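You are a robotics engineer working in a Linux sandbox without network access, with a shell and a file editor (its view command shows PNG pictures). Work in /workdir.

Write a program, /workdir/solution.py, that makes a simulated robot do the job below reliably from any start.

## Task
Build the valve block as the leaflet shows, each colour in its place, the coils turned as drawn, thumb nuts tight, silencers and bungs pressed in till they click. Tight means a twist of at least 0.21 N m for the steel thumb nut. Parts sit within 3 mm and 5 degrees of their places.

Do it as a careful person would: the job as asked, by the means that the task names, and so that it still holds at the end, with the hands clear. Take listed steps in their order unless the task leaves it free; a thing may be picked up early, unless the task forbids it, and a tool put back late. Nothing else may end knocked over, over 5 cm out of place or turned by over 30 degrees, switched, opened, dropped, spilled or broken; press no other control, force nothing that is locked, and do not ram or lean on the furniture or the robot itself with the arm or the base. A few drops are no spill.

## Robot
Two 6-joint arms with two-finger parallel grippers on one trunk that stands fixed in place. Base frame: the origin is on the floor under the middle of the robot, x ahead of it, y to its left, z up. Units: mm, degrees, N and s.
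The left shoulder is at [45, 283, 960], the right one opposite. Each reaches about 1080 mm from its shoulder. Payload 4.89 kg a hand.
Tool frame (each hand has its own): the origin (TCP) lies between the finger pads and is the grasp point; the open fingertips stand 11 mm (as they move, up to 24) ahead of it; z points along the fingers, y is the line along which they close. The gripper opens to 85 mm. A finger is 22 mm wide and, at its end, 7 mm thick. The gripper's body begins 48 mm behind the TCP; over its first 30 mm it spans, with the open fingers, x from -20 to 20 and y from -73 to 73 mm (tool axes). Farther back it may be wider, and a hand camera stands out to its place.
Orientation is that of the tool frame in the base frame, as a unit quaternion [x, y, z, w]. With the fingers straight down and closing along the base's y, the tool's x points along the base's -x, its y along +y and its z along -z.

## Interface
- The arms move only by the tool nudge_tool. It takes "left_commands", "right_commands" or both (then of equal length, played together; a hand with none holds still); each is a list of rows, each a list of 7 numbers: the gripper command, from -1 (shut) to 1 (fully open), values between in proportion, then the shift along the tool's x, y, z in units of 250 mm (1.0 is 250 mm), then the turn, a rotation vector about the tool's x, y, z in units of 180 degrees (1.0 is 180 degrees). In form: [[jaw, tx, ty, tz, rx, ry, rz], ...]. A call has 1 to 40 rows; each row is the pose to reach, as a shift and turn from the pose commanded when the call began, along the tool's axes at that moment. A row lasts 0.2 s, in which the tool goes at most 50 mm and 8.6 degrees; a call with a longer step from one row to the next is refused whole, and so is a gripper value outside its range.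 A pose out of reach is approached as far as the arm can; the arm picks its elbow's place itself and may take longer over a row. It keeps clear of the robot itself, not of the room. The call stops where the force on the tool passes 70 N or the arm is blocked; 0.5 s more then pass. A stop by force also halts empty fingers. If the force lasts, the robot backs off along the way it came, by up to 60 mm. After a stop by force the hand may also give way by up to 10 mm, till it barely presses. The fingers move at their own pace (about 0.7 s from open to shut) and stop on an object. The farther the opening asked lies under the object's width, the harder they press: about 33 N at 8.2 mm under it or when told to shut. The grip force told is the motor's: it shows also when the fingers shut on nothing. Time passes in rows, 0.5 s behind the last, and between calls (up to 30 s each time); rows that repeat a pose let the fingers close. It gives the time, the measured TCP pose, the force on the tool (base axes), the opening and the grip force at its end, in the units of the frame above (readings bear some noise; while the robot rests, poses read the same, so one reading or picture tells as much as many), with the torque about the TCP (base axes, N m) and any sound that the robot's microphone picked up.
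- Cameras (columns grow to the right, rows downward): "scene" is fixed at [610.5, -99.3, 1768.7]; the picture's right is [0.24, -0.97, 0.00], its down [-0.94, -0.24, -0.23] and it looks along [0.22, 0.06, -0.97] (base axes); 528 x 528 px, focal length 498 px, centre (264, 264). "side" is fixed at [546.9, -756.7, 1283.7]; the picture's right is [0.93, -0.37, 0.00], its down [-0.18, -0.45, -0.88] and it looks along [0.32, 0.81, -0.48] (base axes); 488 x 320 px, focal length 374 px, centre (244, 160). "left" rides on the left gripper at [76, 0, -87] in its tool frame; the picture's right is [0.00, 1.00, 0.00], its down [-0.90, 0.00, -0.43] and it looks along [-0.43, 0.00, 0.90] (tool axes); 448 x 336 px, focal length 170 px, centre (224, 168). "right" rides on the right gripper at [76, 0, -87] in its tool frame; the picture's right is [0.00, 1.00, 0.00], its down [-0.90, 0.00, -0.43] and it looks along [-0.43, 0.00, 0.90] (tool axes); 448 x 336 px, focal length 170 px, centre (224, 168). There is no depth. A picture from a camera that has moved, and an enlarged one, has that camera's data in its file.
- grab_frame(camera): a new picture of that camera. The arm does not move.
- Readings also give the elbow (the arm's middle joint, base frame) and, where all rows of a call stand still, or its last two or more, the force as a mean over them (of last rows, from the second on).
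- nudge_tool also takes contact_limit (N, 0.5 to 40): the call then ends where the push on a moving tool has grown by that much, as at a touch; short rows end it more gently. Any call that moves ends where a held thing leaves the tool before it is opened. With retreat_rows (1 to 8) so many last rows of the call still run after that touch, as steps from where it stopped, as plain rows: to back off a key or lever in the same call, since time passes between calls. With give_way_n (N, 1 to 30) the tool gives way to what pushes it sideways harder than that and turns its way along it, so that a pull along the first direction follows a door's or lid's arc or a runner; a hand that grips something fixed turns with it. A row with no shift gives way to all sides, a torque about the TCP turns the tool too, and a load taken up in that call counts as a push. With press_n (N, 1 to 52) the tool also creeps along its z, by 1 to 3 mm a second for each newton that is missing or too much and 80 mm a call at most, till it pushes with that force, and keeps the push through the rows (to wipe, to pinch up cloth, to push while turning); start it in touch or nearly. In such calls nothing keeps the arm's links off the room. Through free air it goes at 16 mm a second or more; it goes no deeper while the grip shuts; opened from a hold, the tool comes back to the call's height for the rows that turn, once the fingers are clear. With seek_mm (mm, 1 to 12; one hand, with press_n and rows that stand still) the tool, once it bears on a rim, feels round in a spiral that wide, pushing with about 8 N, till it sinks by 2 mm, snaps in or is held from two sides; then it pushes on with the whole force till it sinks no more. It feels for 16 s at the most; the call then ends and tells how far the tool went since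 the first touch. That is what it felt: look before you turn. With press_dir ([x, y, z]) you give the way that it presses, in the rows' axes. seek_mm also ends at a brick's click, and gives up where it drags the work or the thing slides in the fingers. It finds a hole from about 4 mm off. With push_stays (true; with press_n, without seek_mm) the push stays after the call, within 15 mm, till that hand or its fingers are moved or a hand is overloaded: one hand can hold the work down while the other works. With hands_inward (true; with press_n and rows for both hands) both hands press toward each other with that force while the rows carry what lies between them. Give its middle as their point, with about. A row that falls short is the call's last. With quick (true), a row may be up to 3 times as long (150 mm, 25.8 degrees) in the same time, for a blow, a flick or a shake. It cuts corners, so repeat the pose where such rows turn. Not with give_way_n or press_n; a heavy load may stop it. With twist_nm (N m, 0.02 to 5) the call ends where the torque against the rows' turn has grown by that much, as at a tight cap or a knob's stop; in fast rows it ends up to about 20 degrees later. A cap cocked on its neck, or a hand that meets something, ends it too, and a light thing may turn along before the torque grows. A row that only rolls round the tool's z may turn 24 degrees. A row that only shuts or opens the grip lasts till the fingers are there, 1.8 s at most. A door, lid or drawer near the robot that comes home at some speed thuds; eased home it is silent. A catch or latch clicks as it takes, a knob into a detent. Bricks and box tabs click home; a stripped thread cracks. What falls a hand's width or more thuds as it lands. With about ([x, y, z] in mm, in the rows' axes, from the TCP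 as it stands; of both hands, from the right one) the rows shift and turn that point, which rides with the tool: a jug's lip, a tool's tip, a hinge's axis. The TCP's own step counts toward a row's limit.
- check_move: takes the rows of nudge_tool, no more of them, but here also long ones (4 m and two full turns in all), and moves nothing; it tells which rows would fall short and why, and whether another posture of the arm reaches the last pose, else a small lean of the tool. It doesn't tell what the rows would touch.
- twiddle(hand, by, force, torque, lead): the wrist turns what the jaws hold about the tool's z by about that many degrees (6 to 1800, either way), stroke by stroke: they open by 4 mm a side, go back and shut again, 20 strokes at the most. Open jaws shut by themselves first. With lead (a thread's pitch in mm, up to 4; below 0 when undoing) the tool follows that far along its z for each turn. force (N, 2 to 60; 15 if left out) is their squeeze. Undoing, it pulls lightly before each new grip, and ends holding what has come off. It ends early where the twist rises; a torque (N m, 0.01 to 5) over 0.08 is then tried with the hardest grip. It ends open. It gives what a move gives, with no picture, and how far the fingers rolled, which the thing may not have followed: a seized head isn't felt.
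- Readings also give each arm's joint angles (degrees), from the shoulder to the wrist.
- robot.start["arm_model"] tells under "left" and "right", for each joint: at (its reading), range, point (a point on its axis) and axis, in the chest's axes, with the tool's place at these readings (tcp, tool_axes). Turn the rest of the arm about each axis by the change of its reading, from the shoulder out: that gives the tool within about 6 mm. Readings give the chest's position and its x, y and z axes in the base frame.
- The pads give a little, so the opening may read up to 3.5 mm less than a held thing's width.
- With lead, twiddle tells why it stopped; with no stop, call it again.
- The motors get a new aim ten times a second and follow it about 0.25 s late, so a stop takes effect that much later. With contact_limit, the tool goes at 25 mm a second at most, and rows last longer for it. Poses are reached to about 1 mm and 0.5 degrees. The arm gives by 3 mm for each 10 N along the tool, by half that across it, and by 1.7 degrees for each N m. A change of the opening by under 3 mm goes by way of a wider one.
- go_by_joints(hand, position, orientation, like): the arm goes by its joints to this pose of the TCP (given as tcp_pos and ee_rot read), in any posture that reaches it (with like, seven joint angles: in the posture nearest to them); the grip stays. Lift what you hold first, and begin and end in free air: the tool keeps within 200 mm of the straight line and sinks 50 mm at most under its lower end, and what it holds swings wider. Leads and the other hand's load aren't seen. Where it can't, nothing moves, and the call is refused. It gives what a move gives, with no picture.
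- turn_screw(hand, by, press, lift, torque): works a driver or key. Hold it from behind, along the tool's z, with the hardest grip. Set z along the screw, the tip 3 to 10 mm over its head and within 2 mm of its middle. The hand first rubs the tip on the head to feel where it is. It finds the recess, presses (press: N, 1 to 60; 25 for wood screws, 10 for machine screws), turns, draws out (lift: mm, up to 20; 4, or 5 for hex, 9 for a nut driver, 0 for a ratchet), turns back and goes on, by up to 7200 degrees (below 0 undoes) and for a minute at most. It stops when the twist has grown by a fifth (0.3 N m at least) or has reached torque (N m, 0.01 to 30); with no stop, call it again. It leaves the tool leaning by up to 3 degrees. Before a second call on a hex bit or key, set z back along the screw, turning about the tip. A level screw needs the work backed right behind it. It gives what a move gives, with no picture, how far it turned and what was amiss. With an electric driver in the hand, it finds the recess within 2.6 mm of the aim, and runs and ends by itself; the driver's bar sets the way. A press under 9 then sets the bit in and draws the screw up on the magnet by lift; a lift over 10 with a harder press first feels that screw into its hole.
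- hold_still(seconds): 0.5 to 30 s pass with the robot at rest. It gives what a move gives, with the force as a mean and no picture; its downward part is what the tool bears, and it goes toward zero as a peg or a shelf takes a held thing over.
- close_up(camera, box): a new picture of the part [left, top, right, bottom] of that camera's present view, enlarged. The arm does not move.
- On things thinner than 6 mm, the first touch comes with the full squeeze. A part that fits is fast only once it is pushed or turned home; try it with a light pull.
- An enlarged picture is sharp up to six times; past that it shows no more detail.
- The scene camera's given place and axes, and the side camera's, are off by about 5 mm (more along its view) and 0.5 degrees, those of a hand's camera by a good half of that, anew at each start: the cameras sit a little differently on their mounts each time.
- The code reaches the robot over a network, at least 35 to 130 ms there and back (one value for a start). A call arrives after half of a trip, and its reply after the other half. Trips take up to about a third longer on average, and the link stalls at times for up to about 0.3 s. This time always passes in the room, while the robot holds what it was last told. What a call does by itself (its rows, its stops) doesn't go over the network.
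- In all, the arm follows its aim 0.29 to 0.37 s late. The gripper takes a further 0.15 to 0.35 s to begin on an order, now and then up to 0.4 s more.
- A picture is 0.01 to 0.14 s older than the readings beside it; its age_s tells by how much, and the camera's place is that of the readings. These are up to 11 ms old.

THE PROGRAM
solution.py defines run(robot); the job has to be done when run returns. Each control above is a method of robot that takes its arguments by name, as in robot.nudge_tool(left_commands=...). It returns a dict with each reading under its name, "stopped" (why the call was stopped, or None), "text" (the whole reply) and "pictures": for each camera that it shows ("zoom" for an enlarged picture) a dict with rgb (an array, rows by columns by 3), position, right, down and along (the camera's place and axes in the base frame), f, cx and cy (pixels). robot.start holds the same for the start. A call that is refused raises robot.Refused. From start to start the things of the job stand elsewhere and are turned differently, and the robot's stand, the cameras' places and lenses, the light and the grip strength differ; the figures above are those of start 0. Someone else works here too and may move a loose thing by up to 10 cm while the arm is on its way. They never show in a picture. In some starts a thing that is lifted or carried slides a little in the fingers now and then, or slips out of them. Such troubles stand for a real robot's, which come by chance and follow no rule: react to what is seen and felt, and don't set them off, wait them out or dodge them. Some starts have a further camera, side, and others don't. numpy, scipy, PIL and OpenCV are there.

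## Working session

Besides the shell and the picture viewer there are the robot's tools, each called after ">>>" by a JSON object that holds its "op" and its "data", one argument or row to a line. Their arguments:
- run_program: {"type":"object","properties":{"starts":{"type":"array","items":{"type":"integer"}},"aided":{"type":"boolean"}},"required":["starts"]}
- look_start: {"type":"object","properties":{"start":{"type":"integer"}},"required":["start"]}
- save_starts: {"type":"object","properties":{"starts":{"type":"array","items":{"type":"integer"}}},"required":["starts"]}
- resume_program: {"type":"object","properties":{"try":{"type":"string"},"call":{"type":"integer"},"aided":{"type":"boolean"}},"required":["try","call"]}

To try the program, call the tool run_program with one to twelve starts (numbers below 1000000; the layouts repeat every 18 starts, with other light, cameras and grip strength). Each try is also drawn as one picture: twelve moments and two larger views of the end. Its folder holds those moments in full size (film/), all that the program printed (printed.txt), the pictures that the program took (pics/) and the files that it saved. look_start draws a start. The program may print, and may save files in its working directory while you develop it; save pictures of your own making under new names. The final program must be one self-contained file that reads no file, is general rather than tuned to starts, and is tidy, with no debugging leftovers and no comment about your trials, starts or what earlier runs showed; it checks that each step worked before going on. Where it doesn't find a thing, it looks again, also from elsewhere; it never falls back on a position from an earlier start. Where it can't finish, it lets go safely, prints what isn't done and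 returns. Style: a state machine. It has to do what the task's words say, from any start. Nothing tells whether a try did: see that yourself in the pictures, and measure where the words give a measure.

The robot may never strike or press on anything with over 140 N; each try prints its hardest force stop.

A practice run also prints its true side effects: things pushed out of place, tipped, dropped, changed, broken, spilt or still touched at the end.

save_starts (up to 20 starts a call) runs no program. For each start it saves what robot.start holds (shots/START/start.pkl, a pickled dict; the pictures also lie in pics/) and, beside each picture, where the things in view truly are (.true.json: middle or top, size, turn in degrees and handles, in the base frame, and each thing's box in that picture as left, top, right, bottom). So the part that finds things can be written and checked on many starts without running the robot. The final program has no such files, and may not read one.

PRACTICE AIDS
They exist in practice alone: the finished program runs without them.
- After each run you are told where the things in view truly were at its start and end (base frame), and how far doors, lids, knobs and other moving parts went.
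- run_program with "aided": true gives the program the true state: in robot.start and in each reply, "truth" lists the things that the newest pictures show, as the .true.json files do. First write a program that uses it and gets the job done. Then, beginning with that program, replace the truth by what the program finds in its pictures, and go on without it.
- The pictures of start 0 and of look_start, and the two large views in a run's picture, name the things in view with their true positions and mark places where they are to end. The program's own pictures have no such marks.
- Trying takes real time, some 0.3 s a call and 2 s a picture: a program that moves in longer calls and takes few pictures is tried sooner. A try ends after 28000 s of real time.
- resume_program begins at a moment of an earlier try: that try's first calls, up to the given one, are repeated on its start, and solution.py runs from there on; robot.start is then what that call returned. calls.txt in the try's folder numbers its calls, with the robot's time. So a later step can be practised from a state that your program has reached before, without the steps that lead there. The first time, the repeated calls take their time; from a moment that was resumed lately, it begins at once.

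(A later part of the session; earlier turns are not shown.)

>>> {"op": "run_program", "data": {
  "starts": [30,32,39,41,38,47,53,43],
  "aided": true
}}

```text
start 30: the program ran to its end; ended at 1082 s after 479 calls; force stops 0; side effects: none; picture: runs/012_start30/film.png
truly, at the start (base frame, mm): red air valve middle [849.0, -108.0, 774.0], turned 65.0 degrees; solenoid coil middle [968.0, -136.0, 753.0], turned -21.0 degrees; blue air valve middle [655.0, -64.0, 774.0], turned -64.0 degrees; solenoid coil middle [881.0, -204.0, 753.0], turned 45.0 degrees; blue air valve middle [915.0, -25.0, 774.0], turned 15.0 degrees; solenoid coil middle [821.0, -407.0, 753.0], turned 22.0 degrees; green air valve middle [476.0, 27.0, 774.0], turned -53.0 degrees; solenoid coil middle [887.0, -502.0, 753.0], turned -151.0 degrees; yellow clamp bar middle [1049.0, -281.0, 758.0], turned -45.0 degrees; steel thumb nut middle [1010.0, -384.0, 747.0], turned 153.0 degrees; steel thumb nut middle [753.0, -289.0, 747.0], turned -52.0 degrees; bronze silencer middle [660.0, 122.0, 764.0], turned -45.0 degrees; bronze silencer middle [693.0, 89.0, 764.0], turned -45.0 degrees; orange port bung middle [725.0, 57.0, 758.0], turned -45.0 degrees; orange port bung middle [758.0, 24.0, 758.0], turned -45.0 degrees
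truly, at the end (base frame, mm): red air valve middle [752.0, -140.0, 804.0], turned -45.0 degrees; solenoid coil middle [859.0, -228.0, 813.0], turned -45.0 degrees; blue air valve middle [785.0, -173.0, 804.0], turned -44.0 degrees; solenoid coil middle [794.0, -163.0, 813.0], turned -46.0 degrees; blue air valve middle [817.0, -205.0, 804.0], turned -45.0 degrees; solenoid coil middle [761.0, -131.0, 813.0], turned -45.0 degrees; green air valve middle [850.0, -237.0, 804.0], turned -45.0 degrees; solenoid coil middle [827.0, -196.0, 813.0], turned -45.0 degrees; yellow clamp bar middle [807.0, -185.0, 830.0], turned -45.0 degrees; steel thumb nut middle [881.0, -259.0, 842.0], turned 7.0 degrees; steel thumb nut middle [731.0, -109.0, 842.0], turned -138.0 degrees; bronze silencer middle [820.0, -281.0, 779.0], turned -120.0 degrees; bronze silencer middle [709.0, -171.0, 778.0], turned 61.0 degrees; orange port bung middle [782.0, -245.0, 772.0], turned -120.0 degrees; orange port bung middle [745.0, -208.0, 772.0], turned 15.0 degrees
[#217] CARRY: the right arm stopped short: stopped in row 8 (right hand): the held thing left the tool; the commanded pose is now the measured one
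[#231] CARRY: the right arm stopped short: stopped in row 8 (right hand): the held thing left the tool; the commanded pose is now the measured one
[#479] fitted 15 t 1081.5 real 1583

start 32: the program ran to its end; ended at 1610 s after 847 calls; force stops 3, the hardest at 86 N; side effects: none; picture: runs/012_start32/film.png
truly, at the start (base frame, mm): red air valve middle [587.0, -153.0, 774.0], turned 78.0 degrees; solenoid coil middle [1112.0, -218.0, 753.0], turned -42.0 degrees; blue air valve middle [838.0, -87.0, 774.0], turned 93.0 degrees; solenoid coil middle [746.0, -333.0, 753.0], turned -41.0 degrees; blue air valve middle [678.0, -266.0, 774.0], turned 24.0 degrees; solenoid coil middle [877.0, -426.0, 753.0], turned 178.0 degrees; green air valve middle [766.0, 234.0, 774.0], turned -99.0 degrees; solenoid coil middle [957.0, -328.0, 753.0], turned -129.0 degrees; yellow clamp bar middle [1049.0, -281.0, 758.0], turned -45.0 degrees; steel thumb nut middle [905.0, -181.0, 747.0], turned 111.0 degrees; steel thumb nut middle [976.0, -486.0, 747.0], turned -91.0 degrees; bronze silencer middle [660.0, 122.0, 764.0], turned -45.0 degrees; bronze silencer middle [693.0, 89.0, 764.0], turned -45.0 degrees; orange port bung middle [725.0, 57.0, 758.0], turned -45.0 degrees; orange port bung middle [758.0, 24.0, 758.0], turned -45.0 degrees
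truly, at the end (base frame, mm): red air valve middle [752.0, -140.0, 804.0], turned -45.0 degrees; solenoid coil middle [859.0, -228.0, 813.0], turned -45.0 degrees; blue air valve middle [818.0, -205.0, 804.0], turned -45.0 degrees; solenoid coil middle [762.0, -131.0, 813.0], turned -45.0 degrees; blue air valve middle [785.0, -173.0, 804.0], turned -45.0 degrees; solenoid coil middle [794.0, -164.0, 813.0], turned -44.0 degrees; green air valve middle [850.0, -237.0, 804.0], turned -45.0 degrees; solenoid coil middle [827.0, -196.0, 813.0], turned -45.0 degrees; yellow clamp bar middle [807.0, -184.0, 830.0], turned -45.0 degrees; steel thumb nut middle [731.0, -109.0, 842.0], turned 35.0 degrees; steel thumb nut middle [881.0, -259.0, 842.0], turned -177.0 degrees; bronze silencer middle [819.0, -281.0, 778.0], turned -89.0 degrees; bronze silencer middle [709.0, -171.0, 778.0], turned 60.0 degrees; orange port bung middle [745.0, -208.0, 772.0], turned -134.0 degrees; valve block leaflet middle [1021.0, 60.0, 873.0], turned -48.0 degrees
[#154] CARRY: the right arm stopped short: stopped in row 9 (right hand): the held thing left the tool; the commanded pose is now the measured one
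[#320] GRASP: the thumb nut is not seen between the fingers
[#333] GRASP: the thumb nut is not seen between the fingers
[#480] CARRY: the right arm stopped short: stopped in row 9 (right hand): the held thing left the tool; the commanded pose is now the measured one
[#603] SEARCH: the left arm stopped short: stopped in row 10 (left hand): the force on the tool passed its limit at 86 N (the readings are from after the stop); the co
[#725] SEARCH: the left arm stopped short: stopped in row 10 (left hand): the force on the tool passed its limit at 80 N (the readings are from after the stop); the co
[#847] SEARCH: the left arm stopped short: stopped in row 10 (left hand): the force on the tool passed its limit at 80 N (the readings are from after the stop); the co
[#847] fitted 14 t 1610.2 real 2146

start 39: the program ran to its end; ended at 1466 s after 686 calls; force stops 0; side effects: none; picture: runs/012_start39/film.png
truly, at the start (base frame, mm): red air valve middle [684.0, 33.0, 774.0], turned 8.0 degrees; solenoid coil middle [971.0, -46.0, 753.0], turned -135.0 degrees; blue air valve middle [655.0, 231.0, 774.0], turned -136.0 degrees; solenoid coil middle [687.0, -36.0, 753.0], turned 176.0 degrees; blue air valve middle [881.0, 32.0, 774.0], turned -174.0 degrees; solenoid coil middle [760.0, -290.0, 753.0], turned -123.0 degrees; green air valve middle [699.0, -97.0, 774.0], turned 111.0 degrees; solenoid coil middle [893.0, -89.0, 753.0], turned -33.0 degrees; yellow clamp bar middle [943.0, -290.0, 758.0], turned -90.0 degrees; steel thumb nut middle [701.0, -161.0, 747.0], turned 170.0 degrees; steel thumb nut middle [822.0, -419.0, 747.0], turned -73.0 degrees; bronze silencer middle [953.0, 269.0, 764.0], turned -90.0 degrees; bronze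 silencer middle [953.0, 223.0, 764.0], turned -90.0 degrees; orange port bung middle [953.0, 177.0, 758.0], turned -90.0 degrees; orange port bung middle [953.0, 131.0, 758.0], turned -90.0 degrees
truly, at the end (base frame, mm): red air valve middle [833.0, 19.0, 804.0], turned -90.0 degrees; solenoid coil middle [846.0, -119.0, 813.0], turned -90.0 degrees; blue air valve middle [833.0, -27.0, 804.0], turned -90.0 degrees; solenoid coil middle [845.0, -28.0, 813.0], turned -89.0 degrees; blue air valve middle [833.0, -73.0, 804.0], turned -90.0 degrees; solenoid coil middle [846.0, 18.0, 813.0], turned -90.0 degrees; green air valve middle [833.0, -119.0, 804.0], turned -90.0 degrees; solenoid coil middle [846.0, -73.0, 813.0], turned -90.0 degrees; yellow clamp bar middle [840.0, -51.0, 830.0], turned 90.0 degrees; steel thumb nut middle [840.0, 56.0, 842.0], turned 20.0 degrees; steel thumb nut middle [840.0, -156.0, 842.0], turned 64.0 degrees; bronze silencer middle [780.0, -128.0, 779.0], turned -120.0 degrees; bronze silencer middle [780.0, 28.0, 779.0], turned -121.0 degrees; orange port bung middle [780.0, -24.0, 772.0], turned -91.0 degrees; orange port bung middle [780.0, -76.0, 772.0], turned -91.0 degrees
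[#308] BACK_OFF: the coil does not go home
[#377] BACK_OFF: the coil does not go home
[#448] BACK_OFF: the coil does not go home
[#686] fitted 15 t 1465.6 real 2010

start 41: the program ran to its end; ended at 1198 s after 510 calls; force stops 0; side effects: none; picture: runs/012_start41/film.png
truly, at the start (base frame, mm): red air valve middle [1037.0, 373.0, 774.0], turned -103.0 degrees; solenoid coil middle [993.0, 67.0, 753.0], turned 0.0 degrees; blue air valve middle [728.0, 21.0, 774.0], turned -27.0 degrees; solenoid coil middle [650.0, -10.0, 753.0], turned -98.0 degrees; blue air valve middle [735.0, 297.0, 774.0], turned -37.0 degrees; solenoid coil middle [659.0, -175.0, 753.0], turned -154.0 degrees; green air valve middle [823.0, 221.0, 774.0], turned -24.0 degrees; solenoid coil middle [976.0, -53.0, 753.0], turned -33.0 degrees; yellow clamp bar middle [943.0, -240.0, 758.0], turned -90.0 degrees; steel thumb nut middle [874.0, -296.0, 747.0], turned -76.0 degrees; steel thumb nut middle [887.0, -433.0, 747.0], turned -156.0 degrees; bronze silencer middle [953.0, 319.0, 764.0], turned -90.0 degrees; bronze silencer middle [953.0, 273.0, 764.0], turned -90.0 degrees; orange port bung middle [953.0, 227.0, 758.0], turned -90.0 degrees; orange port bung middle [953.0, 181.0, 758.0], turned -90.0 degrees
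truly, at the end (base frame, mm): red air valve middle [833.0, 69.0, 804.0], turned -90.0 degrees; solenoid coil middle [846.0, -68.0, 813.0], turned -91.0 degrees; blue air valve middle [833.0, -22.0, 804.0], turned -90.0 degrees; solenoid coil middle [846.0, 70.0, 813.0], turned -91.0 degrees; blue air valve middle [833.0, 23.0, 804.0], turned -89.0 degrees; solenoid coil middle [846.0, 24.0, 813.0], turned -90.0 degrees; green air valve middle [833.0, -68.0, 804.0], turned -90.0 degrees; solenoid coil middle [846.0, -23.0, 813.0], turned -90.0 degrees; yellow clamp bar middle [840.0, 1.0, 830.0], turned -90.0 degrees; steel thumb nut middle [840.0, 106.0, 842.0], turned -46.0 degrees; steel thumb nut middle [840.0, -106.0, 842.0], turned 99.0 degrees; bronze silencer middle [780.0, -78.0, 779.0], turned 150.0 degrees; bronze silencer middle [780.0, 78.0, 779.0], turned -59.0 degrees; orange port bung middle [780.0, 26.0, 772.0], turned -74.0 degrees; orange port bung middle [780.0, -26.0, 772.0], turned -60.0 degrees
[#510] fitted 15 t 1197.6 real 1663

start 38: the program ran to its end; ended at 1028 s after 431 calls; force stops 0; side effects: none; picture: runs/012_start38/film.png
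truly, at the start (base frame, mm): red air valve middle [887.0, 320.0, 774.0], turned -56.0 degrees; solenoid coil middle [936.0, -21.0, 753.0], turned 147.0 degrees; blue air valve middle [685.0, 302.0, 774.0], turned 32.0 degrees; solenoid coil middle [679.0, -3.0, 753.0], turned -133.0 degrees; blue air valve middle [807.0, 155.0, 774.0], turned 105.0 degrees; solenoid coil middle [840.0, -352.0, 753.0], turned 77.0 degrees; green air valve middle [850.0, 229.0, 774.0], turned 99.0 degrees; solenoid coil middle [655.0, -246.0, 753.0], turned -126.0 degrees; yellow clamp bar middle [943.0, -290.0, 758.0], turned -90.0 degrees; steel thumb nut middle [710.0, -133.0, 747.0], turned 98.0 degrees; steel thumb nut middle [854.0, -238.0, 747.0], turned -7.0 degrees; bronze silencer middle [953.0, 269.0, 764.0], turned -90.0 degrees; bronze silencer middle [953.0, 223.0, 764.0], turned -90.0 degrees; orange port bung middle [953.0, 177.0, 758.0], turned -90.0 degrees; orange port bung middle [953.0, 131.0, 758.0], turned -90.0 degrees
truly, at the end (base frame, mm): red air valve middle [833.0, 19.0, 804.0], turned -90.0 degrees; solenoid coil middle [846.0, -118.0, 813.0], turned -91.0 degrees; blue air valve middle [833.0, -27.0, 804.0], turned -90.0 degrees; solenoid coil middle [846.0, 19.0, 813.0], turned -90.0 degrees; blue air valve middle [833.0, -73.0, 804.0], turned -90.0 degrees; solenoid coil middle [845.0, -73.0, 813.0], turned -90.0 degrees; green air valve middle [833.0, -119.0, 804.0], turned -90.0 degrees; solenoid coil middle [846.0, -27.0, 813.0], turned -90.0 degrees; yellow clamp bar middle [840.0, -50.0, 830.0], turned -90.0 degrees; steel thumb nut middle [840.0, 56.0, 842.0], turned -20.0 degrees; steel thumb nut middle [840.0, -156.0, 842.0], turned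 -168.0 degrees; bronze silencer middle [780.0, -128.0, 779.0], turned -31.0 degrees; bronze silencer middle [781.0, 28.0, 779.0], turned -30.0 degrees; orange port bung middle [780.0, -24.0, 772.0], turned -106.0 degrees; orange port bung middle [780.0, -76.0, 772.0], turned -135.0 degrees
[#226] GRASP: the coil is not in the fingers
[#431] fitted 15 t 1027.7 real 1524

start 47: the program ran to its end; ended at 873 s after 406 calls; force stops 0; side effects: none; picture: runs/012_start47/film.png
truly, at the start (base frame, mm): red air valve middle [945.0, 79.0, 774.0], turned 164.0 degrees; solenoid coil middle [744.0, -211.0, 753.0], turned 63.0 degrees; blue air valve middle [1078.0, 205.0, 774.0], turned 60.0 degrees; solenoid coil middle [865.0, -317.0, 753.0], turned 145.0 degrees; blue air valve middle [910.0, 415.0, 774.0], turned -57.0 degrees; solenoid coil middle [727.0, 123.0, 753.0], turned -149.0 degrees; green air valve middle [757.0, 191.0, 774.0], turned 157.0 degrees; solenoid coil middle [849.0, -186.0, 753.0], turned 150.0 degrees; yellow clamp bar middle [943.0, -240.0, 758.0], turned -90.0 degrees; steel thumb nut middle [876.0, -415.0, 747.0], turned -127.0 degrees; steel thumb nut middle [935.0, -11.0, 747.0], turned -122.0 degrees; bronze silencer middle [953.0, 319.0, 764.0], turned -90.0 degrees; bronze silencer middle [953.0, 273.0, 764.0], turned -90.0 degrees; orange port bung middle [953.0, 227.0, 758.0], turned -90.0 degrees; orange port bung middle [953.0, 181.0, 758.0], turned -90.0 degrees
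truly, at the end (base frame, mm): red air valve middle [833.0, 69.0, 804.0], turned -90.0 degrees; solenoid coil middle [846.0, -68.0, 813.0], turned -90.0 degrees; blue air valve middle [833.0, -23.0, 804.0], turned -90.0 degrees; solenoid coil middle [845.0, -24.0, 813.0], turned -90.0 degrees; blue air valve middle [833.0, 23.0, 804.0], turned -90.0 degrees; solenoid coil middle [846.0, 69.0, 813.0], turned -90.0 degrees; green air valve middle [833.0, -69.0, 804.0], turned -90.0 degrees; solenoid coil middle [846.0, 23.0, 813.0], turned -90.0 degrees; yellow clamp bar middle [840.0, 0.0, 830.0], turned -90.0 degrees; steel thumb nut middle [840.0, 106.0, 842.0], turned -35.0 degrees; steel thumb nut middle [716.0, -123.0, 747.0], turned -171.0 degrees; bronze silencer middle [953.0, 319.0, 764.0], turned -90.0 degrees; bronze silencer middle [953.0, 273.0, 764.0], turned -90.0 degrees; orange port bung middle [953.0, 227.0, 758.0], turned -90.0 degrees; orange port bung middle [953.0, 181.0, 758.0], turned -90.0 degrees; valve block leaflet middle [1135.0, -65.0, 873.0], turned -89.0 degrees
[#377] CARRY: the right arm stopped short: stopped in row 3 (right hand): the held thing left the tool; the commanded pose is now the measured one
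[#386] CHOOSE: no hand can get at the thumb nut
[#395] CHOOSE: no hand can get at the thumb nut
[#406] CHOOSE: no hand can get at the thumb nut
[#406] fitted 10 t 872.5 real 1241

start 53: the program ran to its end; ended at 1042 s after 441 calls; force stops 0; side effects: none; picture: runs/012_start53/film.png
truly, at the start (base frame, mm): red air valve middle [403.0, -28.0, 774.0], turned 50.0 degrees; solenoid coil middle [763.0, -436.0, 753.0], turned 144.0 degrees; blue air valve middle [769.0, -126.0, 774.0], turned -14.0 degrees; solenoid coil middle [841.0, -547.0, 753.0], turned 139.0 degrees; blue air valve middle [600.0, -334.0, 774.0], turned -157.0 degrees; solenoid coil middle [1083.0, -510.0, 753.0], turned -29.0 degrees; green air valve middle [757.0, 75.0, 774.0], turned 22.0 degrees; solenoid coil middle [940.0, -443.0, 753.0], turned 143.0 degrees; yellow clamp bar middle [978.0, -351.0, 758.0], turned -45.0 degrees; steel thumb nut middle [906.0, -184.0, 747.0], turned -32.0 degrees; steel thumb nut middle [889.0, -413.0, 747.0], turned -66.0 degrees; bronze silencer middle [590.0, 51.0, 764.0], turned -45.0 degrees; bronze silencer middle [622.0, 18.0, 764.0], turned -45.0 degrees; orange port bung middle [655.0, -14.0, 758.0], turned -45.0 degrees; orange port bung middle [687.0, -47.0, 758.0], turned -45.0 degrees
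truly, at the end (base frame, mm): red air valve middle [682.0, -211.0, 804.0], turned -45.0 degrees; solenoid coil middle [691.0, -202.0, 813.0], turned -45.0 degrees; blue air valve middle [714.0, -243.0, 804.0], turned -45.0 degrees; solenoid coil middle [756.0, -266.0, 813.0], turned -45.0 degrees; blue air valve middle [747.0, -276.0, 804.0], turned -45.0 degrees; solenoid coil middle [788.0, -300.0, 813.0], turned -45.0 degrees; green air valve middle [779.0, -308.0, 804.0], turned -45.0 degrees; solenoid coil middle [724.0, -234.0, 813.0], turned -45.0 degrees; yellow clamp bar middle [735.0, -255.0, 830.0], turned -45.0 degrees; steel thumb nut middle [810.0, -330.0, 842.0], turned -89.0 degrees; steel thumb nut middle [660.0, -180.0, 842.0], turned -103.0 degrees; bronze silencer middle [638.0, -242.0, 779.0], turned -91.0 degrees; bronze silencer middle [748.0, -352.0, 779.0], turned -150.0 degrees; orange port bung middle [711.0, -315.0, 772.0], turned 30.0 degrees; orange port bung middle [675.0, -279.0, 772.0], turned -74.0 degrees
[#441] fitted 15 t 1041.6 real 1507

start 43: the program ran to its end; ended at 1214 s after 487 calls; force stops 0; side effects: none; picture: runs/012_start43/film.png
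truly, at the start (base frame, mm): red air valve middle [669.0, 342.0, 774.0], turned 178.0 degrees; solenoid coil middle [1042.0, 71.0, 753.0], turned -12.0 degrees; blue air valve middle [794.0, 7.0, 774.0], turned 143.0 degrees; solenoid coil middle [747.0, 359.0, 753.0], turned -162.0 degrees; blue air valve middle [814.0, 296.0, 774.0], turned -163.0 degrees; solenoid coil middle [751.0, 283.0, 753.0], turned -90.0 degrees; green air valve middle [691.0, 84.0, 774.0], turned -91.0 degrees; solenoid coil middle [893.0, 348.0, 753.0], turned 127.0 degrees; yellow clamp bar middle [990.0, 293.0, 758.0], turned 0.0 degrees; steel thumb nut middle [1067.0, 353.0, 747.0], turned -43.0 degrees; steel thumb nut middle [881.0, 71.0, 747.0], turned 2.0 degrees; bronze silencer middle [431.0, 303.0, 764.0], turned 0.0 degrees; bronze silencer middle [477.0, 303.0, 764.0], turned 0.0 degrees; orange port bung middle [523.0, 303.0, 758.0], turned 0.0 degrees; orange port bung middle [569.0, 303.0, 758.0], turned 0.0 degrees; valve block leaflet middle [749.0, 511.0, 873.0], turned 0.0 degrees
truly, at the end (base frame, mm): red air valve middle [681.0, 183.0, 804.0], turned 0.0 degrees; solenoid coil middle [818.0, 196.0, 813.0], turned 0.0 degrees; blue air valve middle [727.0, 183.0, 804.0], turned 0.0 degrees; solenoid coil middle [773.0, 196.0, 813.0], turned 0.0 degrees; blue air valve middle [773.0, 183.0, 804.0], turned 0.0 degrees; solenoid coil middle [680.0, 195.0, 813.0], turned 0.0 degrees; green air valve middle [819.0, 183.0, 804.0], turned 0.0 degrees; solenoid coil middle [727.0, 196.0, 813.0], turned -1.0 degrees; yellow clamp bar middle [751.0, 190.0, 830.0], turned 0.0 degrees; steel thumb nut middle [856.0, 190.0, 842.0], turned -40.0 degrees; steel thumb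 nut middle [644.0, 190.0, 842.0], turned -58.0 degrees; bronze silencer middle [828.0, 130.0, 779.0], turned 105.0 degrees; bronze silencer middle [672.0, 130.0, 778.0], turned 45.0 degrees; orange port bung middle [724.0, 130.0, 772.0], turned -90.0 degrees; orange port bung middle [776.0, 130.0, 772.0], turned 165.0 degrees
[#487] fitted 15 t 1214.0 real 1723
```

```bash
cd /workdir; ls runs | tail -20; wc -l src/*.py; cat tools/lg.sh; cat tools/common.py
```

```text
009_start24
009_start25
009_start28
009_start35
010_start0
010_start12
010_start14
010_start7
011_start0
011_start12
011_start4
011_start7
012_start30
012_start32
012_start38
012_start39
012_start41
012_start43
012_start47
012_start53
   193 src/a_geometry.py
   166 src/b_models.py
   527 src/c_vision.py
   224 src/d_robot.py
   165 src/e_cell.py
   264 src/f_plan.py
   449 src/g_job.py
   132 src/z_debug.py
  2120 total
#!/bin/bash
# lg.sh run from to
awk -v a=$2 -v b=$3 '{ if (match($0,/#[0-9]+/)) n=substr($0,RSTART+1,RLENGTH-1)+0; if (n>=a && n<=b) print }' /workdir/runs/$1/log.txt | sed -e 's/the force on the tool changed by as much as was asked.*/TOUCH/' -e "s/{'contact_limit': 4.5}/CL/" -e 's/  */ /g' | cut -c1-${4:-190}
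import pickle,glob,time,sys,json,os
for f in sorted(glob.glob('/workdir/src/[a-g]_*.py')): exec(compile(open(f).read(),f,'exec'))
np.set_printoptions(suppress=True,linewidth=200,precision=2)
NAMES={'red air valve':VALVES['red'],'blue air valve':VALVES['blue'],'green air valve':VALVES['green'],'solenoid coil':COIL,'yellow clamp bar':BAR,'steel thumb nut':NUT,'bronze silencer':SILENCER,'orange port bung':BUNG}
BYNAME={k.name:k for k in KINDS}
def truepose(t):
    k=NAMES[t['name']]; mid=(k.corners.min(0)+k.corners.max(0))/2
    return shift(*t['centre'][:2],t['foot_top_z'][0])@turn(z=t['yaw'])@shift(-mid[0],-mid[1],0)
def trueblock(s):
    s%=18
    x,y,a=(840,-50,-90) if s in(1,2,3) else (840,-100,-90) if s in(8,15) else (806,-184,-45) if s in(10,12,14) else (735,-254,-45) if s==17 else (750,190,0) if s==7 else (840,0,-90)
    return shift(x,y,740)@turn(z=a)
def draw(im,pic,shape,pose,col=(255,0,255)):
    eye=apply(inverse(pose),pic.eye)
    p=np.concatenate([s.outline(eye,2/pic.scale(pose[:3,3]))[0] for s in shape])
    if len(p):
      for u in pic.project(apply(pose,p[cast(shape,eye,p-eye)[0]>.997])): cv2.circle(im,tuple(np.round(u).clip(-9,9999).astype(int)),0,col,-1)
    return im
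def crop(pic,im,P,mm=45,px=110):
    c=pic.project(P); s=pic.scale(P)*mm*2/px
    M=np.array([[s,0,c[0]-s*px/2],[0,s,c[1]-s*px/2]])
    return cv2.warpAffine(im,M,(px,px),flags=cv2.INTER_LINEAR|cv2.WARP_INVERSE_MAP)
def sheet(ims,n,out='/tmp/a.png'):
    ims=list(ims)
    while len(ims)%n: ims.append(ims[0]*0)
    cv2.imwrite(out,np.vstack([np.hstack(ims[i:i+n]) for i in range(0,len(ims),n)])[:,:,::-1])
def label(im,t,y=10):
    cv2.putText(im,t,(1,y),cv2.FONT_HERSHEY_SIMPLEX,.36,(0,0,0),2); cv2.putText(im,t,(1,y),cv2.FONT_HERSHEY_SIMPLEX,.36,(255,255,0),1); return im
class Still:
    def __init__(s,n): s.start=pickle.load(open(f'/workdir/shots/{n}/start.pkl','rb'))
    def hold_still(s,**k): return s.start
    def grab_frame(s,**k): return s.start
exec(open('/workdir/src/z_debug.py').read().split('def _log')[0].replace("class _P(","class _Spy: pass\nclass _P("))
np.set_printoptions(suppress=True,linewidth=200,precision=2)
def stream(run,name='pics.pkl'):
    f=open(glob.glob(f'/workdir/runs/{run}/{name}')[0],'rb')
    try:
        while 1: yield pickle.load(f)
    except EOFError: pass
def picof(p):
    j=_restore(p['job'],None); cam=[c for c in j.cameras+[a.camera for a in j.arms] if c.name==p['cam']][0]
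    return j,Picture(p,cam.correction,cam.tint,cam.screens())
def getpic(run,n):
    for p in stream(run):
        if p['n']==n: return picof(p)
def getjob(run,n,state=None):
    for s,c,b in stream(run,'states.pkl'):
        if c==n and state in(None,s): return _restore(b,None)
def u8(pic,g=1): return (255*(pic.rgb/255)**g).astype(np.uint8).copy()
def showfit(pic,shape,pose,others=(),mm=35,px=300,window=1,g=.7):
    P=apply(pose,shape[0].centre); im=crop(pic,u8(pic,g),P,mm,px); m=EdgeMatch(pic,shape,pose,window,others)
    if m.expected<1: return im
    ok=(np.abs(m.errors(inverse(pic.pose)@pose))<m.tolerance)&(m.found>0); s=pic.scale(P)*mm*2/px
    for u,o in zip((pic.project(apply(pose,m.points))-pic.project(P))/s+px/2,ok): cv2.circle(im,tuple(np.round(u).astype(int)),1,(0,255,0) if o else (255,0,0),-1)
    return label(im,'%.2f'%m.share(pose),px-4)
```

```bash
cd /workdir; cat src/g_job.py
```

```text
# ----------------------------------------------------------------------------
# The job, as a state machine
# ----------------------------------------------------------------------------

TOUCH_N = 4.5
TIGHTENING_NM = 1.5 * TIGHT_NM
SETBACKS_PER_PART = 7


class State(Enum):
    FIND_BLOCK = auto()
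    CALIBRATE = auto()
    MAP_BENCH = auto()
    SURVEY = auto()
    SEARCH = auto()
    CHOOSE = auto()
    READ_LABEL = auto()
    APPROACH = auto()
    GRASP = auto()
    CARRY = auto()
    PUT_DOWN = auto()
    INSERT = auto()
    PRESS_HOME = auto()
    TIGHTEN = auto()
    BACK_OFF = auto()
    CHECK_SEAT = auto()
    INSPECT = auto()
    RECOVER = auto()
    WITHDRAW = auto()
    DONE = auto()


class Job:
    """Each state is the method of the same name, which returns the next state or raises a Setback."""

    def __init__(self, robot):
        self.robot = robot
        self.arms = [Arm(robot, 'left'), Arm(robot, 'right')]
        self.cameras = [Camera(robot, name) for name in ('scene', 'side') if name in robot.start['pictures']]
        self.cell = None
        self.transfer = Transfer()
        self.held = None          # the pose of the part in the hand, in the tool frame
        self.setbacks = self.approaches = self.misses = 0

    def run(self):
        state = State.FIND_BLOCK
        while state is not State.DONE:
            state = self.advance(state)
        undone = BUILD_ORDER[len(self.cell.fitted) if self.cell else 0:]
        print('Not fitted: ' + ', '.join(kind.name for kind, _ in undone) if undone else 'The valve block is built.')

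    def advance(self, state):
        try:
            return getattr(self, state.name.lower())()
        except (Setback, self.robot.Refused) as setback:
            print(f'{state.name}: {setback}')
            self.setbacks += 1
            if state is State.WITHDRAW:
                return State.DONE
            return State.RECOVER if self.setbacks < SETBACKS_PER_PART else State.WITHDRAW

    # -- What the states share ------------------------------------------------

    @property
    def arm(self):
        return self.transfer.arm

    @property
    def part(self):
        return self.transfer.part

    @property
    def complete(self):
        return len(self.cell.fitted) == len(BUILD_ORDER)

    @property
    def due(self):
        """The kind of part that comes next, and its seat."""
        kind, seat = BUILD_ORDER[len(self.cell.fitted)]
        return kind, self.cell.block @ seat

    @property
    def goal(self):
        """Where the part is to go, as the arm that holds it has measured the block."""
        return self.arm.block @ inverse(self.cell.block) @ self.transfer.goal

    @property
    def height(self):
        """Of the held part over its goal."""
        return (self.arm.pose @ self.held)[2, 3] - self.goal[2, 3]

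    @property
    def pads(self):
        """A level frame between the pads that hold the part, with y along the line in which they close."""
        tool = self.arm.pose
        place = tool @ inverse(self.transfer.tool) @ self.transfer.grasp.frame
        return shift(*place[:3, 3]) @ turn(z=yaw_of(tool @ turn(z=90)) - 90)

    def body(self, arm):
        """Points on all that rides with the tool, with room for a load to swing."""
        points = [hand_skin(round(min(arm.width, FULL_OPENING)))]
        if arm is self.arm and self.held is not None:
            points += [apply(turn(y=swing) @ self.held, self.part.kind.corners) for swing in (-7, 7)]
        return np.vstack(points)

    def travel(self, arm, goal):
        """Takes the tool to the travel height over this pose."""
        planner, body = Planner(self.cell, self.arms), self.body(arm)
        rise = planner.raised(arm.aim, body)[2, 3] - arm.aim[2, 3]
        if rise > 1:
            arm.lift(rise)
        above = arm.within_reach(planner.raised(goal, body))
        arm.follow(planner.route(arm, arm.aim, above, body))
        arm.settle(above)

    def park(self, but=None):
        for arm in self.arms:
            if arm is not but and not arm.at_home:
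                self.travel(arm, arm.home)

    def look_from(self, arm, tool, point, span):
        self.park(but=arm)
        self.travel(arm, tool)
        return arm.camera.close_up(point, span)

    def look_at(self, point, span, but=None, facing=(0, 0, 0)):
        """A hand camera's picture of this point from a side where nothing hides it; None if there is none."""
        planner, options = Planner(self.cell, self.arms), []
        round_it = level_grid(point, 14, 14).reshape(-1, 3)
        for arm in self.arms:
            for cost, tool in planner.views(arm, point, 280):
                eye = (tool @ HandCamera.MOUNT)[:3, 3]
                cost += 8 * np.mean(cover(self.cell.things(but), eye, round_it - eye) < 1) - 10 * unit(eye - point) @ facing
                options.append((cost + arm.at_home + angle_between(arm.aim, tool) / 90, arm, tool))
        if not options:
            return None
        _, arm, tool = min(options, key=lambda option: option[0])
        return self.look_from(arm, tool, point, span)

    def let_go(self):
        self.arm.grip(max(self.arm.width, self.transfer.grasp.width) + FINGER_PLAY)
        self.part.pose, self.part.measured, self.held = self.goal, False, None
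        self.cell.loose.append(self.part)

    def check_grip(self):
        if self.arm.width < self.part.kind.least_width:
            raise Setback(f'the {self.part.kind.name} is not in the fingers')

    def picture_of_load(self):
        kind = self.part.kind
        return self.arm.camera.close_up(apply(self.arm.pose @ self.held, kind.centre), 1.6 * kind.radius + 30)

    def measure_held(self):
        """Looks how the part sits in the fingers now; tells whether it was made out."""
        self.check_grip()
        pose = locate_in_hand(self.picture_of_load(), self.part.kind, self.arm.pose @ self.held, self.pads)
        if pose is not None:
            self.held = inverse(self.arm.pose) @ pose
        return pose is not None

    def hover(self, gap):
        """Brings the held part to this height straight over its goal."""
        tool = shift(z=gap) @ self.goal @ inverse(self.held)
        if angle_between(self.arm.aim, tool) > 4:
            planner = Planner(self.cell, self.arms)
            if self.arm.strain(tool) == np.inf or planner.clearance(self.arm, tool, hand_skin(round(self.arm.width))) < 2:
                raise Setback(f'the {self.part.kind.name} has turned too far in the fingers')
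            self.travel(self.arm, tool)
        self.arm.land(self.arm.within_reach(tool))

    # -- Looking round --------------------------------------------------------

    def find_block(self):
        for arm in self.arms:
            arm.follow(steps_between(arm.aim, arm.home, ROW_MM) + [arm.home] * 2)
        for camera in self.cameras + [arm.camera for arm in self.arms]:
            block = locate_block(camera, np.array([700, 0, BENCH_HEIGHT]), 800)
            if block is not None:
                self.cell = Cell(block)
                self.cell.leaflet = find_leaflet(camera.overview(), block)
                return State.CALIBRATE
        raise Setback('the block is not in view')

    def calibrate(self):
        """Each hand looks at the block from several sides, to learn its place and how the camera sits."""
        centre = apply(self.cell.block, BLOCK[0].centre)
        for arm in self.arms:
            points = [centre + self.cell.block[:3, 0] * along for along in (-70, 70, 70, -70)]
            chosen = Planner(self.cell, self.arms).varied_views(arm, points, 240 + 20 * self.setbacks)
            arm.opening = FULL_OPENING
            pictures = [self.look_from(arm, tool, centre, 310) for tool in chosen]
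            arm.camera.correction, arm.block = fit_hand_camera(pictures, self.cell.block)
            arm.camera.tint = np.median([colour_cast(picture.rgb) for picture in pictures], axis=0)
            self.cell.block = arm.block
        return State.MAP_BENCH

    def map_bench(self):
        self.park()
        cell = self.cell
        for camera in self.cameras:
            camera.align_to(cell.block)
        camera = self.cameras[0]
        picture = camera.overview()
        cell.leaflet = find_leaflet(picture, cell.block)
        cell.rack = locate_rack(camera, picture, cell.block, cell.things())
        cell.find_bar(picture, cell.block[:3, 3], 600)
        cell.map_bench(picture)
        return State.SURVEY

    def survey(self):
        """Looks for the parts with the fixed cameras."""
        self.park()
        cell, reach = self.cell, 180
        for camera in self.cameras:
            for point in cell.lookouts(reach):
                if any(map(cell.lacks, KINDS)):
                    cell.observe(camera.close_up(point, 2 * reach + 70), point, reach)
        return State.CHOOSE if self.complete or cell.at_hand(self.due[0]) else State.SEARCH

    def search(self):
        """Looks over the bench with the hand cameras for the part that is due."""
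        reach = 170
        for point in self.cell.lookouts(reach):
            picture = self.look_at(point, 3 * reach)
            if picture:
                self.cell.observe(picture, point, reach)
            if self.cell.at_hand(self.due[0]):
                return State.CHOOSE
        self.setbacks += 2
        raise Setback(f'no {self.due[0].name} is to be seen')

    # -- Fetching a part ------------------------------------------------------

    def choose(self):
        if self.complete:
            return State.INSPECT
        kind, seat = self.due
        if not self.cell.at_hand(kind):
            return State.SURVEY
        self.transfer = choose_transfer(self.cell, self.arms, kind, seat)
        return State.APPROACH

    def approach(self):
        """Goes over the part, looks where it is now, and plans again for that."""
        self.approaches += 1
        if self.approaches > 4 * SETBACKS_PER_PART:
            raise Setback(f'the hand does not get at the {self.part.kind.name}')
        arm, part, cell = self.arm, self.part, self.cell
        tool = self.transfer.source @ self.transfer.tool
        if not is_above(arm.aim, tool):
            self.park(but=arm)
            self.travel(arm, tool)
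        arm.opening = self.transfer.grasp.width + FINGER_PLAY
        lowest = apply(tool, self.transfer.grasp.skin)[:, 2].min() - cell.level
        arm.land(arm.within_reach(shift(z=max(50, 80 - lowest)) @ tool))
        span, first_look = 2 * part.kind.radius + 110, not part.measured
        picture = arm.camera.close_up(part.centre, span)
        if first_look and not picture.shows(part.kind.shape[0], part.pose, cell.things(but=part)):
            picture = self.look_at(part.centre, span, but=part) or picture
        part.measured = True
        cell.observe(picture, part.centre, 90)
        if not part.seen and cell.lacks(part.kind):
            cell.observe(arm.camera.close_up(part.centre, 380), part.centre, 150)
        if not part.seen:
            return State.SURVEY if cell.lacks(part.kind) else State.CHOOSE
        if first_look and part.tumbled and part.kind is COIL and part.pose[2, 1] < 0.5:
            return State.READ_LABEL
        transfer = Planner(cell, self.arms, part).next_transfer(self.transfer.seat)
        if not transfer.arm:
            return State.CHOOSE
        self.transfer = transfer
        return State.GRASP if is_above(transfer.arm.aim, transfer.source @ transfer.tool) else State.APPROACH

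    def read_label(self):
        """Only its label tells a coil's top from its bottom."""
        part = self.part
        picture = self.look_at(part.centre, 80, but=part, facing=-part.pose[:3, 1])
        if picture:
            self.cell.observe(picture, part.centre, 15)
            evidence = label_evidence(picture, part.pose)
            part.tumbled = abs(evidence) < 0.1
            if evidence <= -0.1 or part.tumbled and tilt_of(part.pose) > 135:
                part.pose = part.pose @ COIL_TURNED_OVER
        return State.CHOOSE

    def grasp(self):
        arm, part, transfer = self.arm, self.part, self.transfer
        tool = transfer.source @ transfer.tool
        arm.opening = transfer.grasp.width + FINGER_PLAY
        arm.land(arm.within_reach(shift(z=arm.aim[2, 3] - tool[2, 3] - 5) @ tool))
        if arm.feel(tool, TOUCH_N) > 2:
            raise Setback(f'the hand touched something on its way down to the {part.kind.name}')
        arm.grip(0)
        self.check_grip()
        if transfer.grasp.exact and not -4.5 < arm.width - transfer.grasp.width < 3:
            raise Setback(f'what the fingers hold is {arm.width:.0f} mm wide, not {transfer.grasp.width}')
        self.held = inverse(shift(z=arm.pose[2, 3] - tool[2, 3]) @ tool) @ transfer.source
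        pose = locate_gripped(self.picture_of_load(), part.kind, arm.pose @ self.held, self.cell.things(but=part))
        if pose is not None:
            self.held = inverse(arm.pose) @ pose
        elif self.setbacks < 2:
            self.held = None
            raise Setback(f'the {part.kind.name} is not seen between the fingers')
        if not transfer.seats:
            transfer.goal = transfer.goal @ transfer.tool @ self.held
        self.cell.loose.remove(part)
        self.misses = 0
        return State.CARRY

    def carry(self):
        self.travel(self.arm, self.goal @ inverse(self.held))
        self.measure_held()
        self.arm.heard_click = False
        return State.INSERT if self.transfer.seats else State.PUT_DOWN

    def put_down(self):
        arm = self.arm
        self.hover(25)
        arm.feel(shift(z=-30) @ arm.aim, TOUCH_N)
        if self.part.kind.clicks and tilt_of(self.goal) < 45 and self.height > 4:
            arm.press(8, seek_mm=5)
        self.check_grip()
        self.let_go()
        arm.lift(50)
        return State.CHOOSE

    # -- Fitting it -----------------------------------------------------------

    def insert(self):
        """Lines the part up by the hand's camera and lowers it onto its mate; after a miss it feels for the way in."""
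        arm, kind = self.arm, self.part.kind
        for _ in range(3):
            self.hover(kind.entry + 6)
            self.measure_held()
            if misfit(kind, arm.pose @ self.held, self.goal) < 1:
                break
        arm.feel(shift(z=-self.height - 2) @ arm.aim, TOUCH_N)
        if self.misses and self.height > 2:
            arm.press(8, seek_mm=2 + self.misses)
        elif self.height > kind.entry - 3:
            arm.press(4)
        self.check_grip()
        if self.height > kind.entry - 3:
            return State.BACK_OFF
        return State.TIGHTEN if kind is NUT else State.PRESS_HOME

    def press_home(self):
        arm, kind = self.arm, self.part.kind
        for force in (kind.push, 1.5 * kind.push):
            arm.press(force)
            if self.height > 1.5:
                self.measure_held()
            if arm.heard_click if kind.clicks else self.height < 1.5:
                break
        else:
            if not (kind.clicks and self.height < 1.5 and arm.holds_fast()):
                return State.BACK_OFF
        self.let_go()
        return State.CHECK_SEAT

    def tighten(self):
        arm = self.arm
        arm.press(NUT.push)
        top, turned, tight = arm.pose[2, 3], 0.0, False
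        for _ in range(6):
            degrees, tight = arm.screw(1800, TIGHTENING_NM)
            turned += degrees / 360
            height = top - THREAD_PITCH * min(turned, THREAD_TURNS - 1)
            arm.follow([shift(*self.goal[:2, 3], height) @ turn(z=yaw_of(arm.pose @ FINGERS_DOWN)) @ FINGERS_DOWN] * 2)
            if tight:
                break
        if tight and turned > THREAD_TURNS - 1.5:
            self.let_go()
            return State.CHECK_SEAT
        for _ in range(4):
            if arm.opening:
                arm.unscrew()
        arm.grip(0)
        self.transfer.goal = self.transfer.goal @ turn(z=yaw_of(inverse(self.goal) @ arm.pose @ self.held))
        return State.BACK_OFF

    def back_off(self):
        self.misses += 1
        self.arm.lift(max(8, self.part.kind.entry + 8 - self.height))
        self.measure_held()
        if self.misses > 3:
            raise Setback(f'the {self.part.kind.name} does not go home')
        return State.INSERT

    def check_seat(self):
        arm, part, cell = self.arm, self.part, self.cell
        arm.lift(45)
        arm.follow([arm.aim])
        offset, share = cell.offset_of(part, arm.camera.close_up(part.centre, 2 * part.kind.radius + 30))
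        if share < 0.4 or offset > 3:
            offset, share = cell.offset_of(part, self.look_at(part.centre, 2 * part.kind.radius + 80, but=part))
        if share < 0.4 or offset > 3:
            raise Setback(f'the {part.kind.name} is not seen in its seat')
        cell.loose.remove(part)
        cell.fitted.append(part)
        self.transfer = Transfer()
        self.setbacks = self.approaches = 0
        print(f'Fitted: {part.kind.name}')
        return State.CHOOSE

    def inspect(self):
        """With the hands clear, looks whether all is still in its place."""
        self.park()
        picture = self.cameras[0].close_up(apply(self.cell.block, BLOCK[0].centre), 300)
        for part in self.cell.fitted:
            offset, share = self.cell.offset_of(part, picture)
            if share > 0.6 and offset > 4:
                print(f'A {part.kind.name} looks {offset:.0f} mm out of its place.')
        return State.DONE

    # -- When it went wrong, and at the end -----------------------------------

    def recover(self):
        if self.cell is None or self.cell.surface is None:
            return State.FIND_BLOCK
        arm, part = self.arm, self.part
        if self.held is not None:
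            arm.wait()
            if arm.width >= part.kind.least_width:
                self.transfer.goal, self.transfer.seats = self.transfer.source, False
                return State.CARRY
            part.pose = lying(part.kind, UPRIGHT, 0, arm.pose[:3, 3], self.cell.level)
            self.cell.loose.append(part)
            self.held = None
        if part in self.cell.loose:
            part.seen = False
            arm.grip(max(arm.width, self.transfer.grasp.width + FINGER_PLAY))
        return State.SURVEY

    def withdraw(self):
        if self.held is not None and self.recover() is State.CARRY:
            with suppress(Setback, self.robot.Refused):
                self.carry()
                self.put_down()
        if self.held is not None:
            self.arm.feel(shift(z=-TRAVEL_HEIGHT) @ self.arm.aim, TOUCH_N)
            self.let_go()
        if self.cell:
            self.park()
        return State.DONE


def run(robot):
    Job(robot).run()
```

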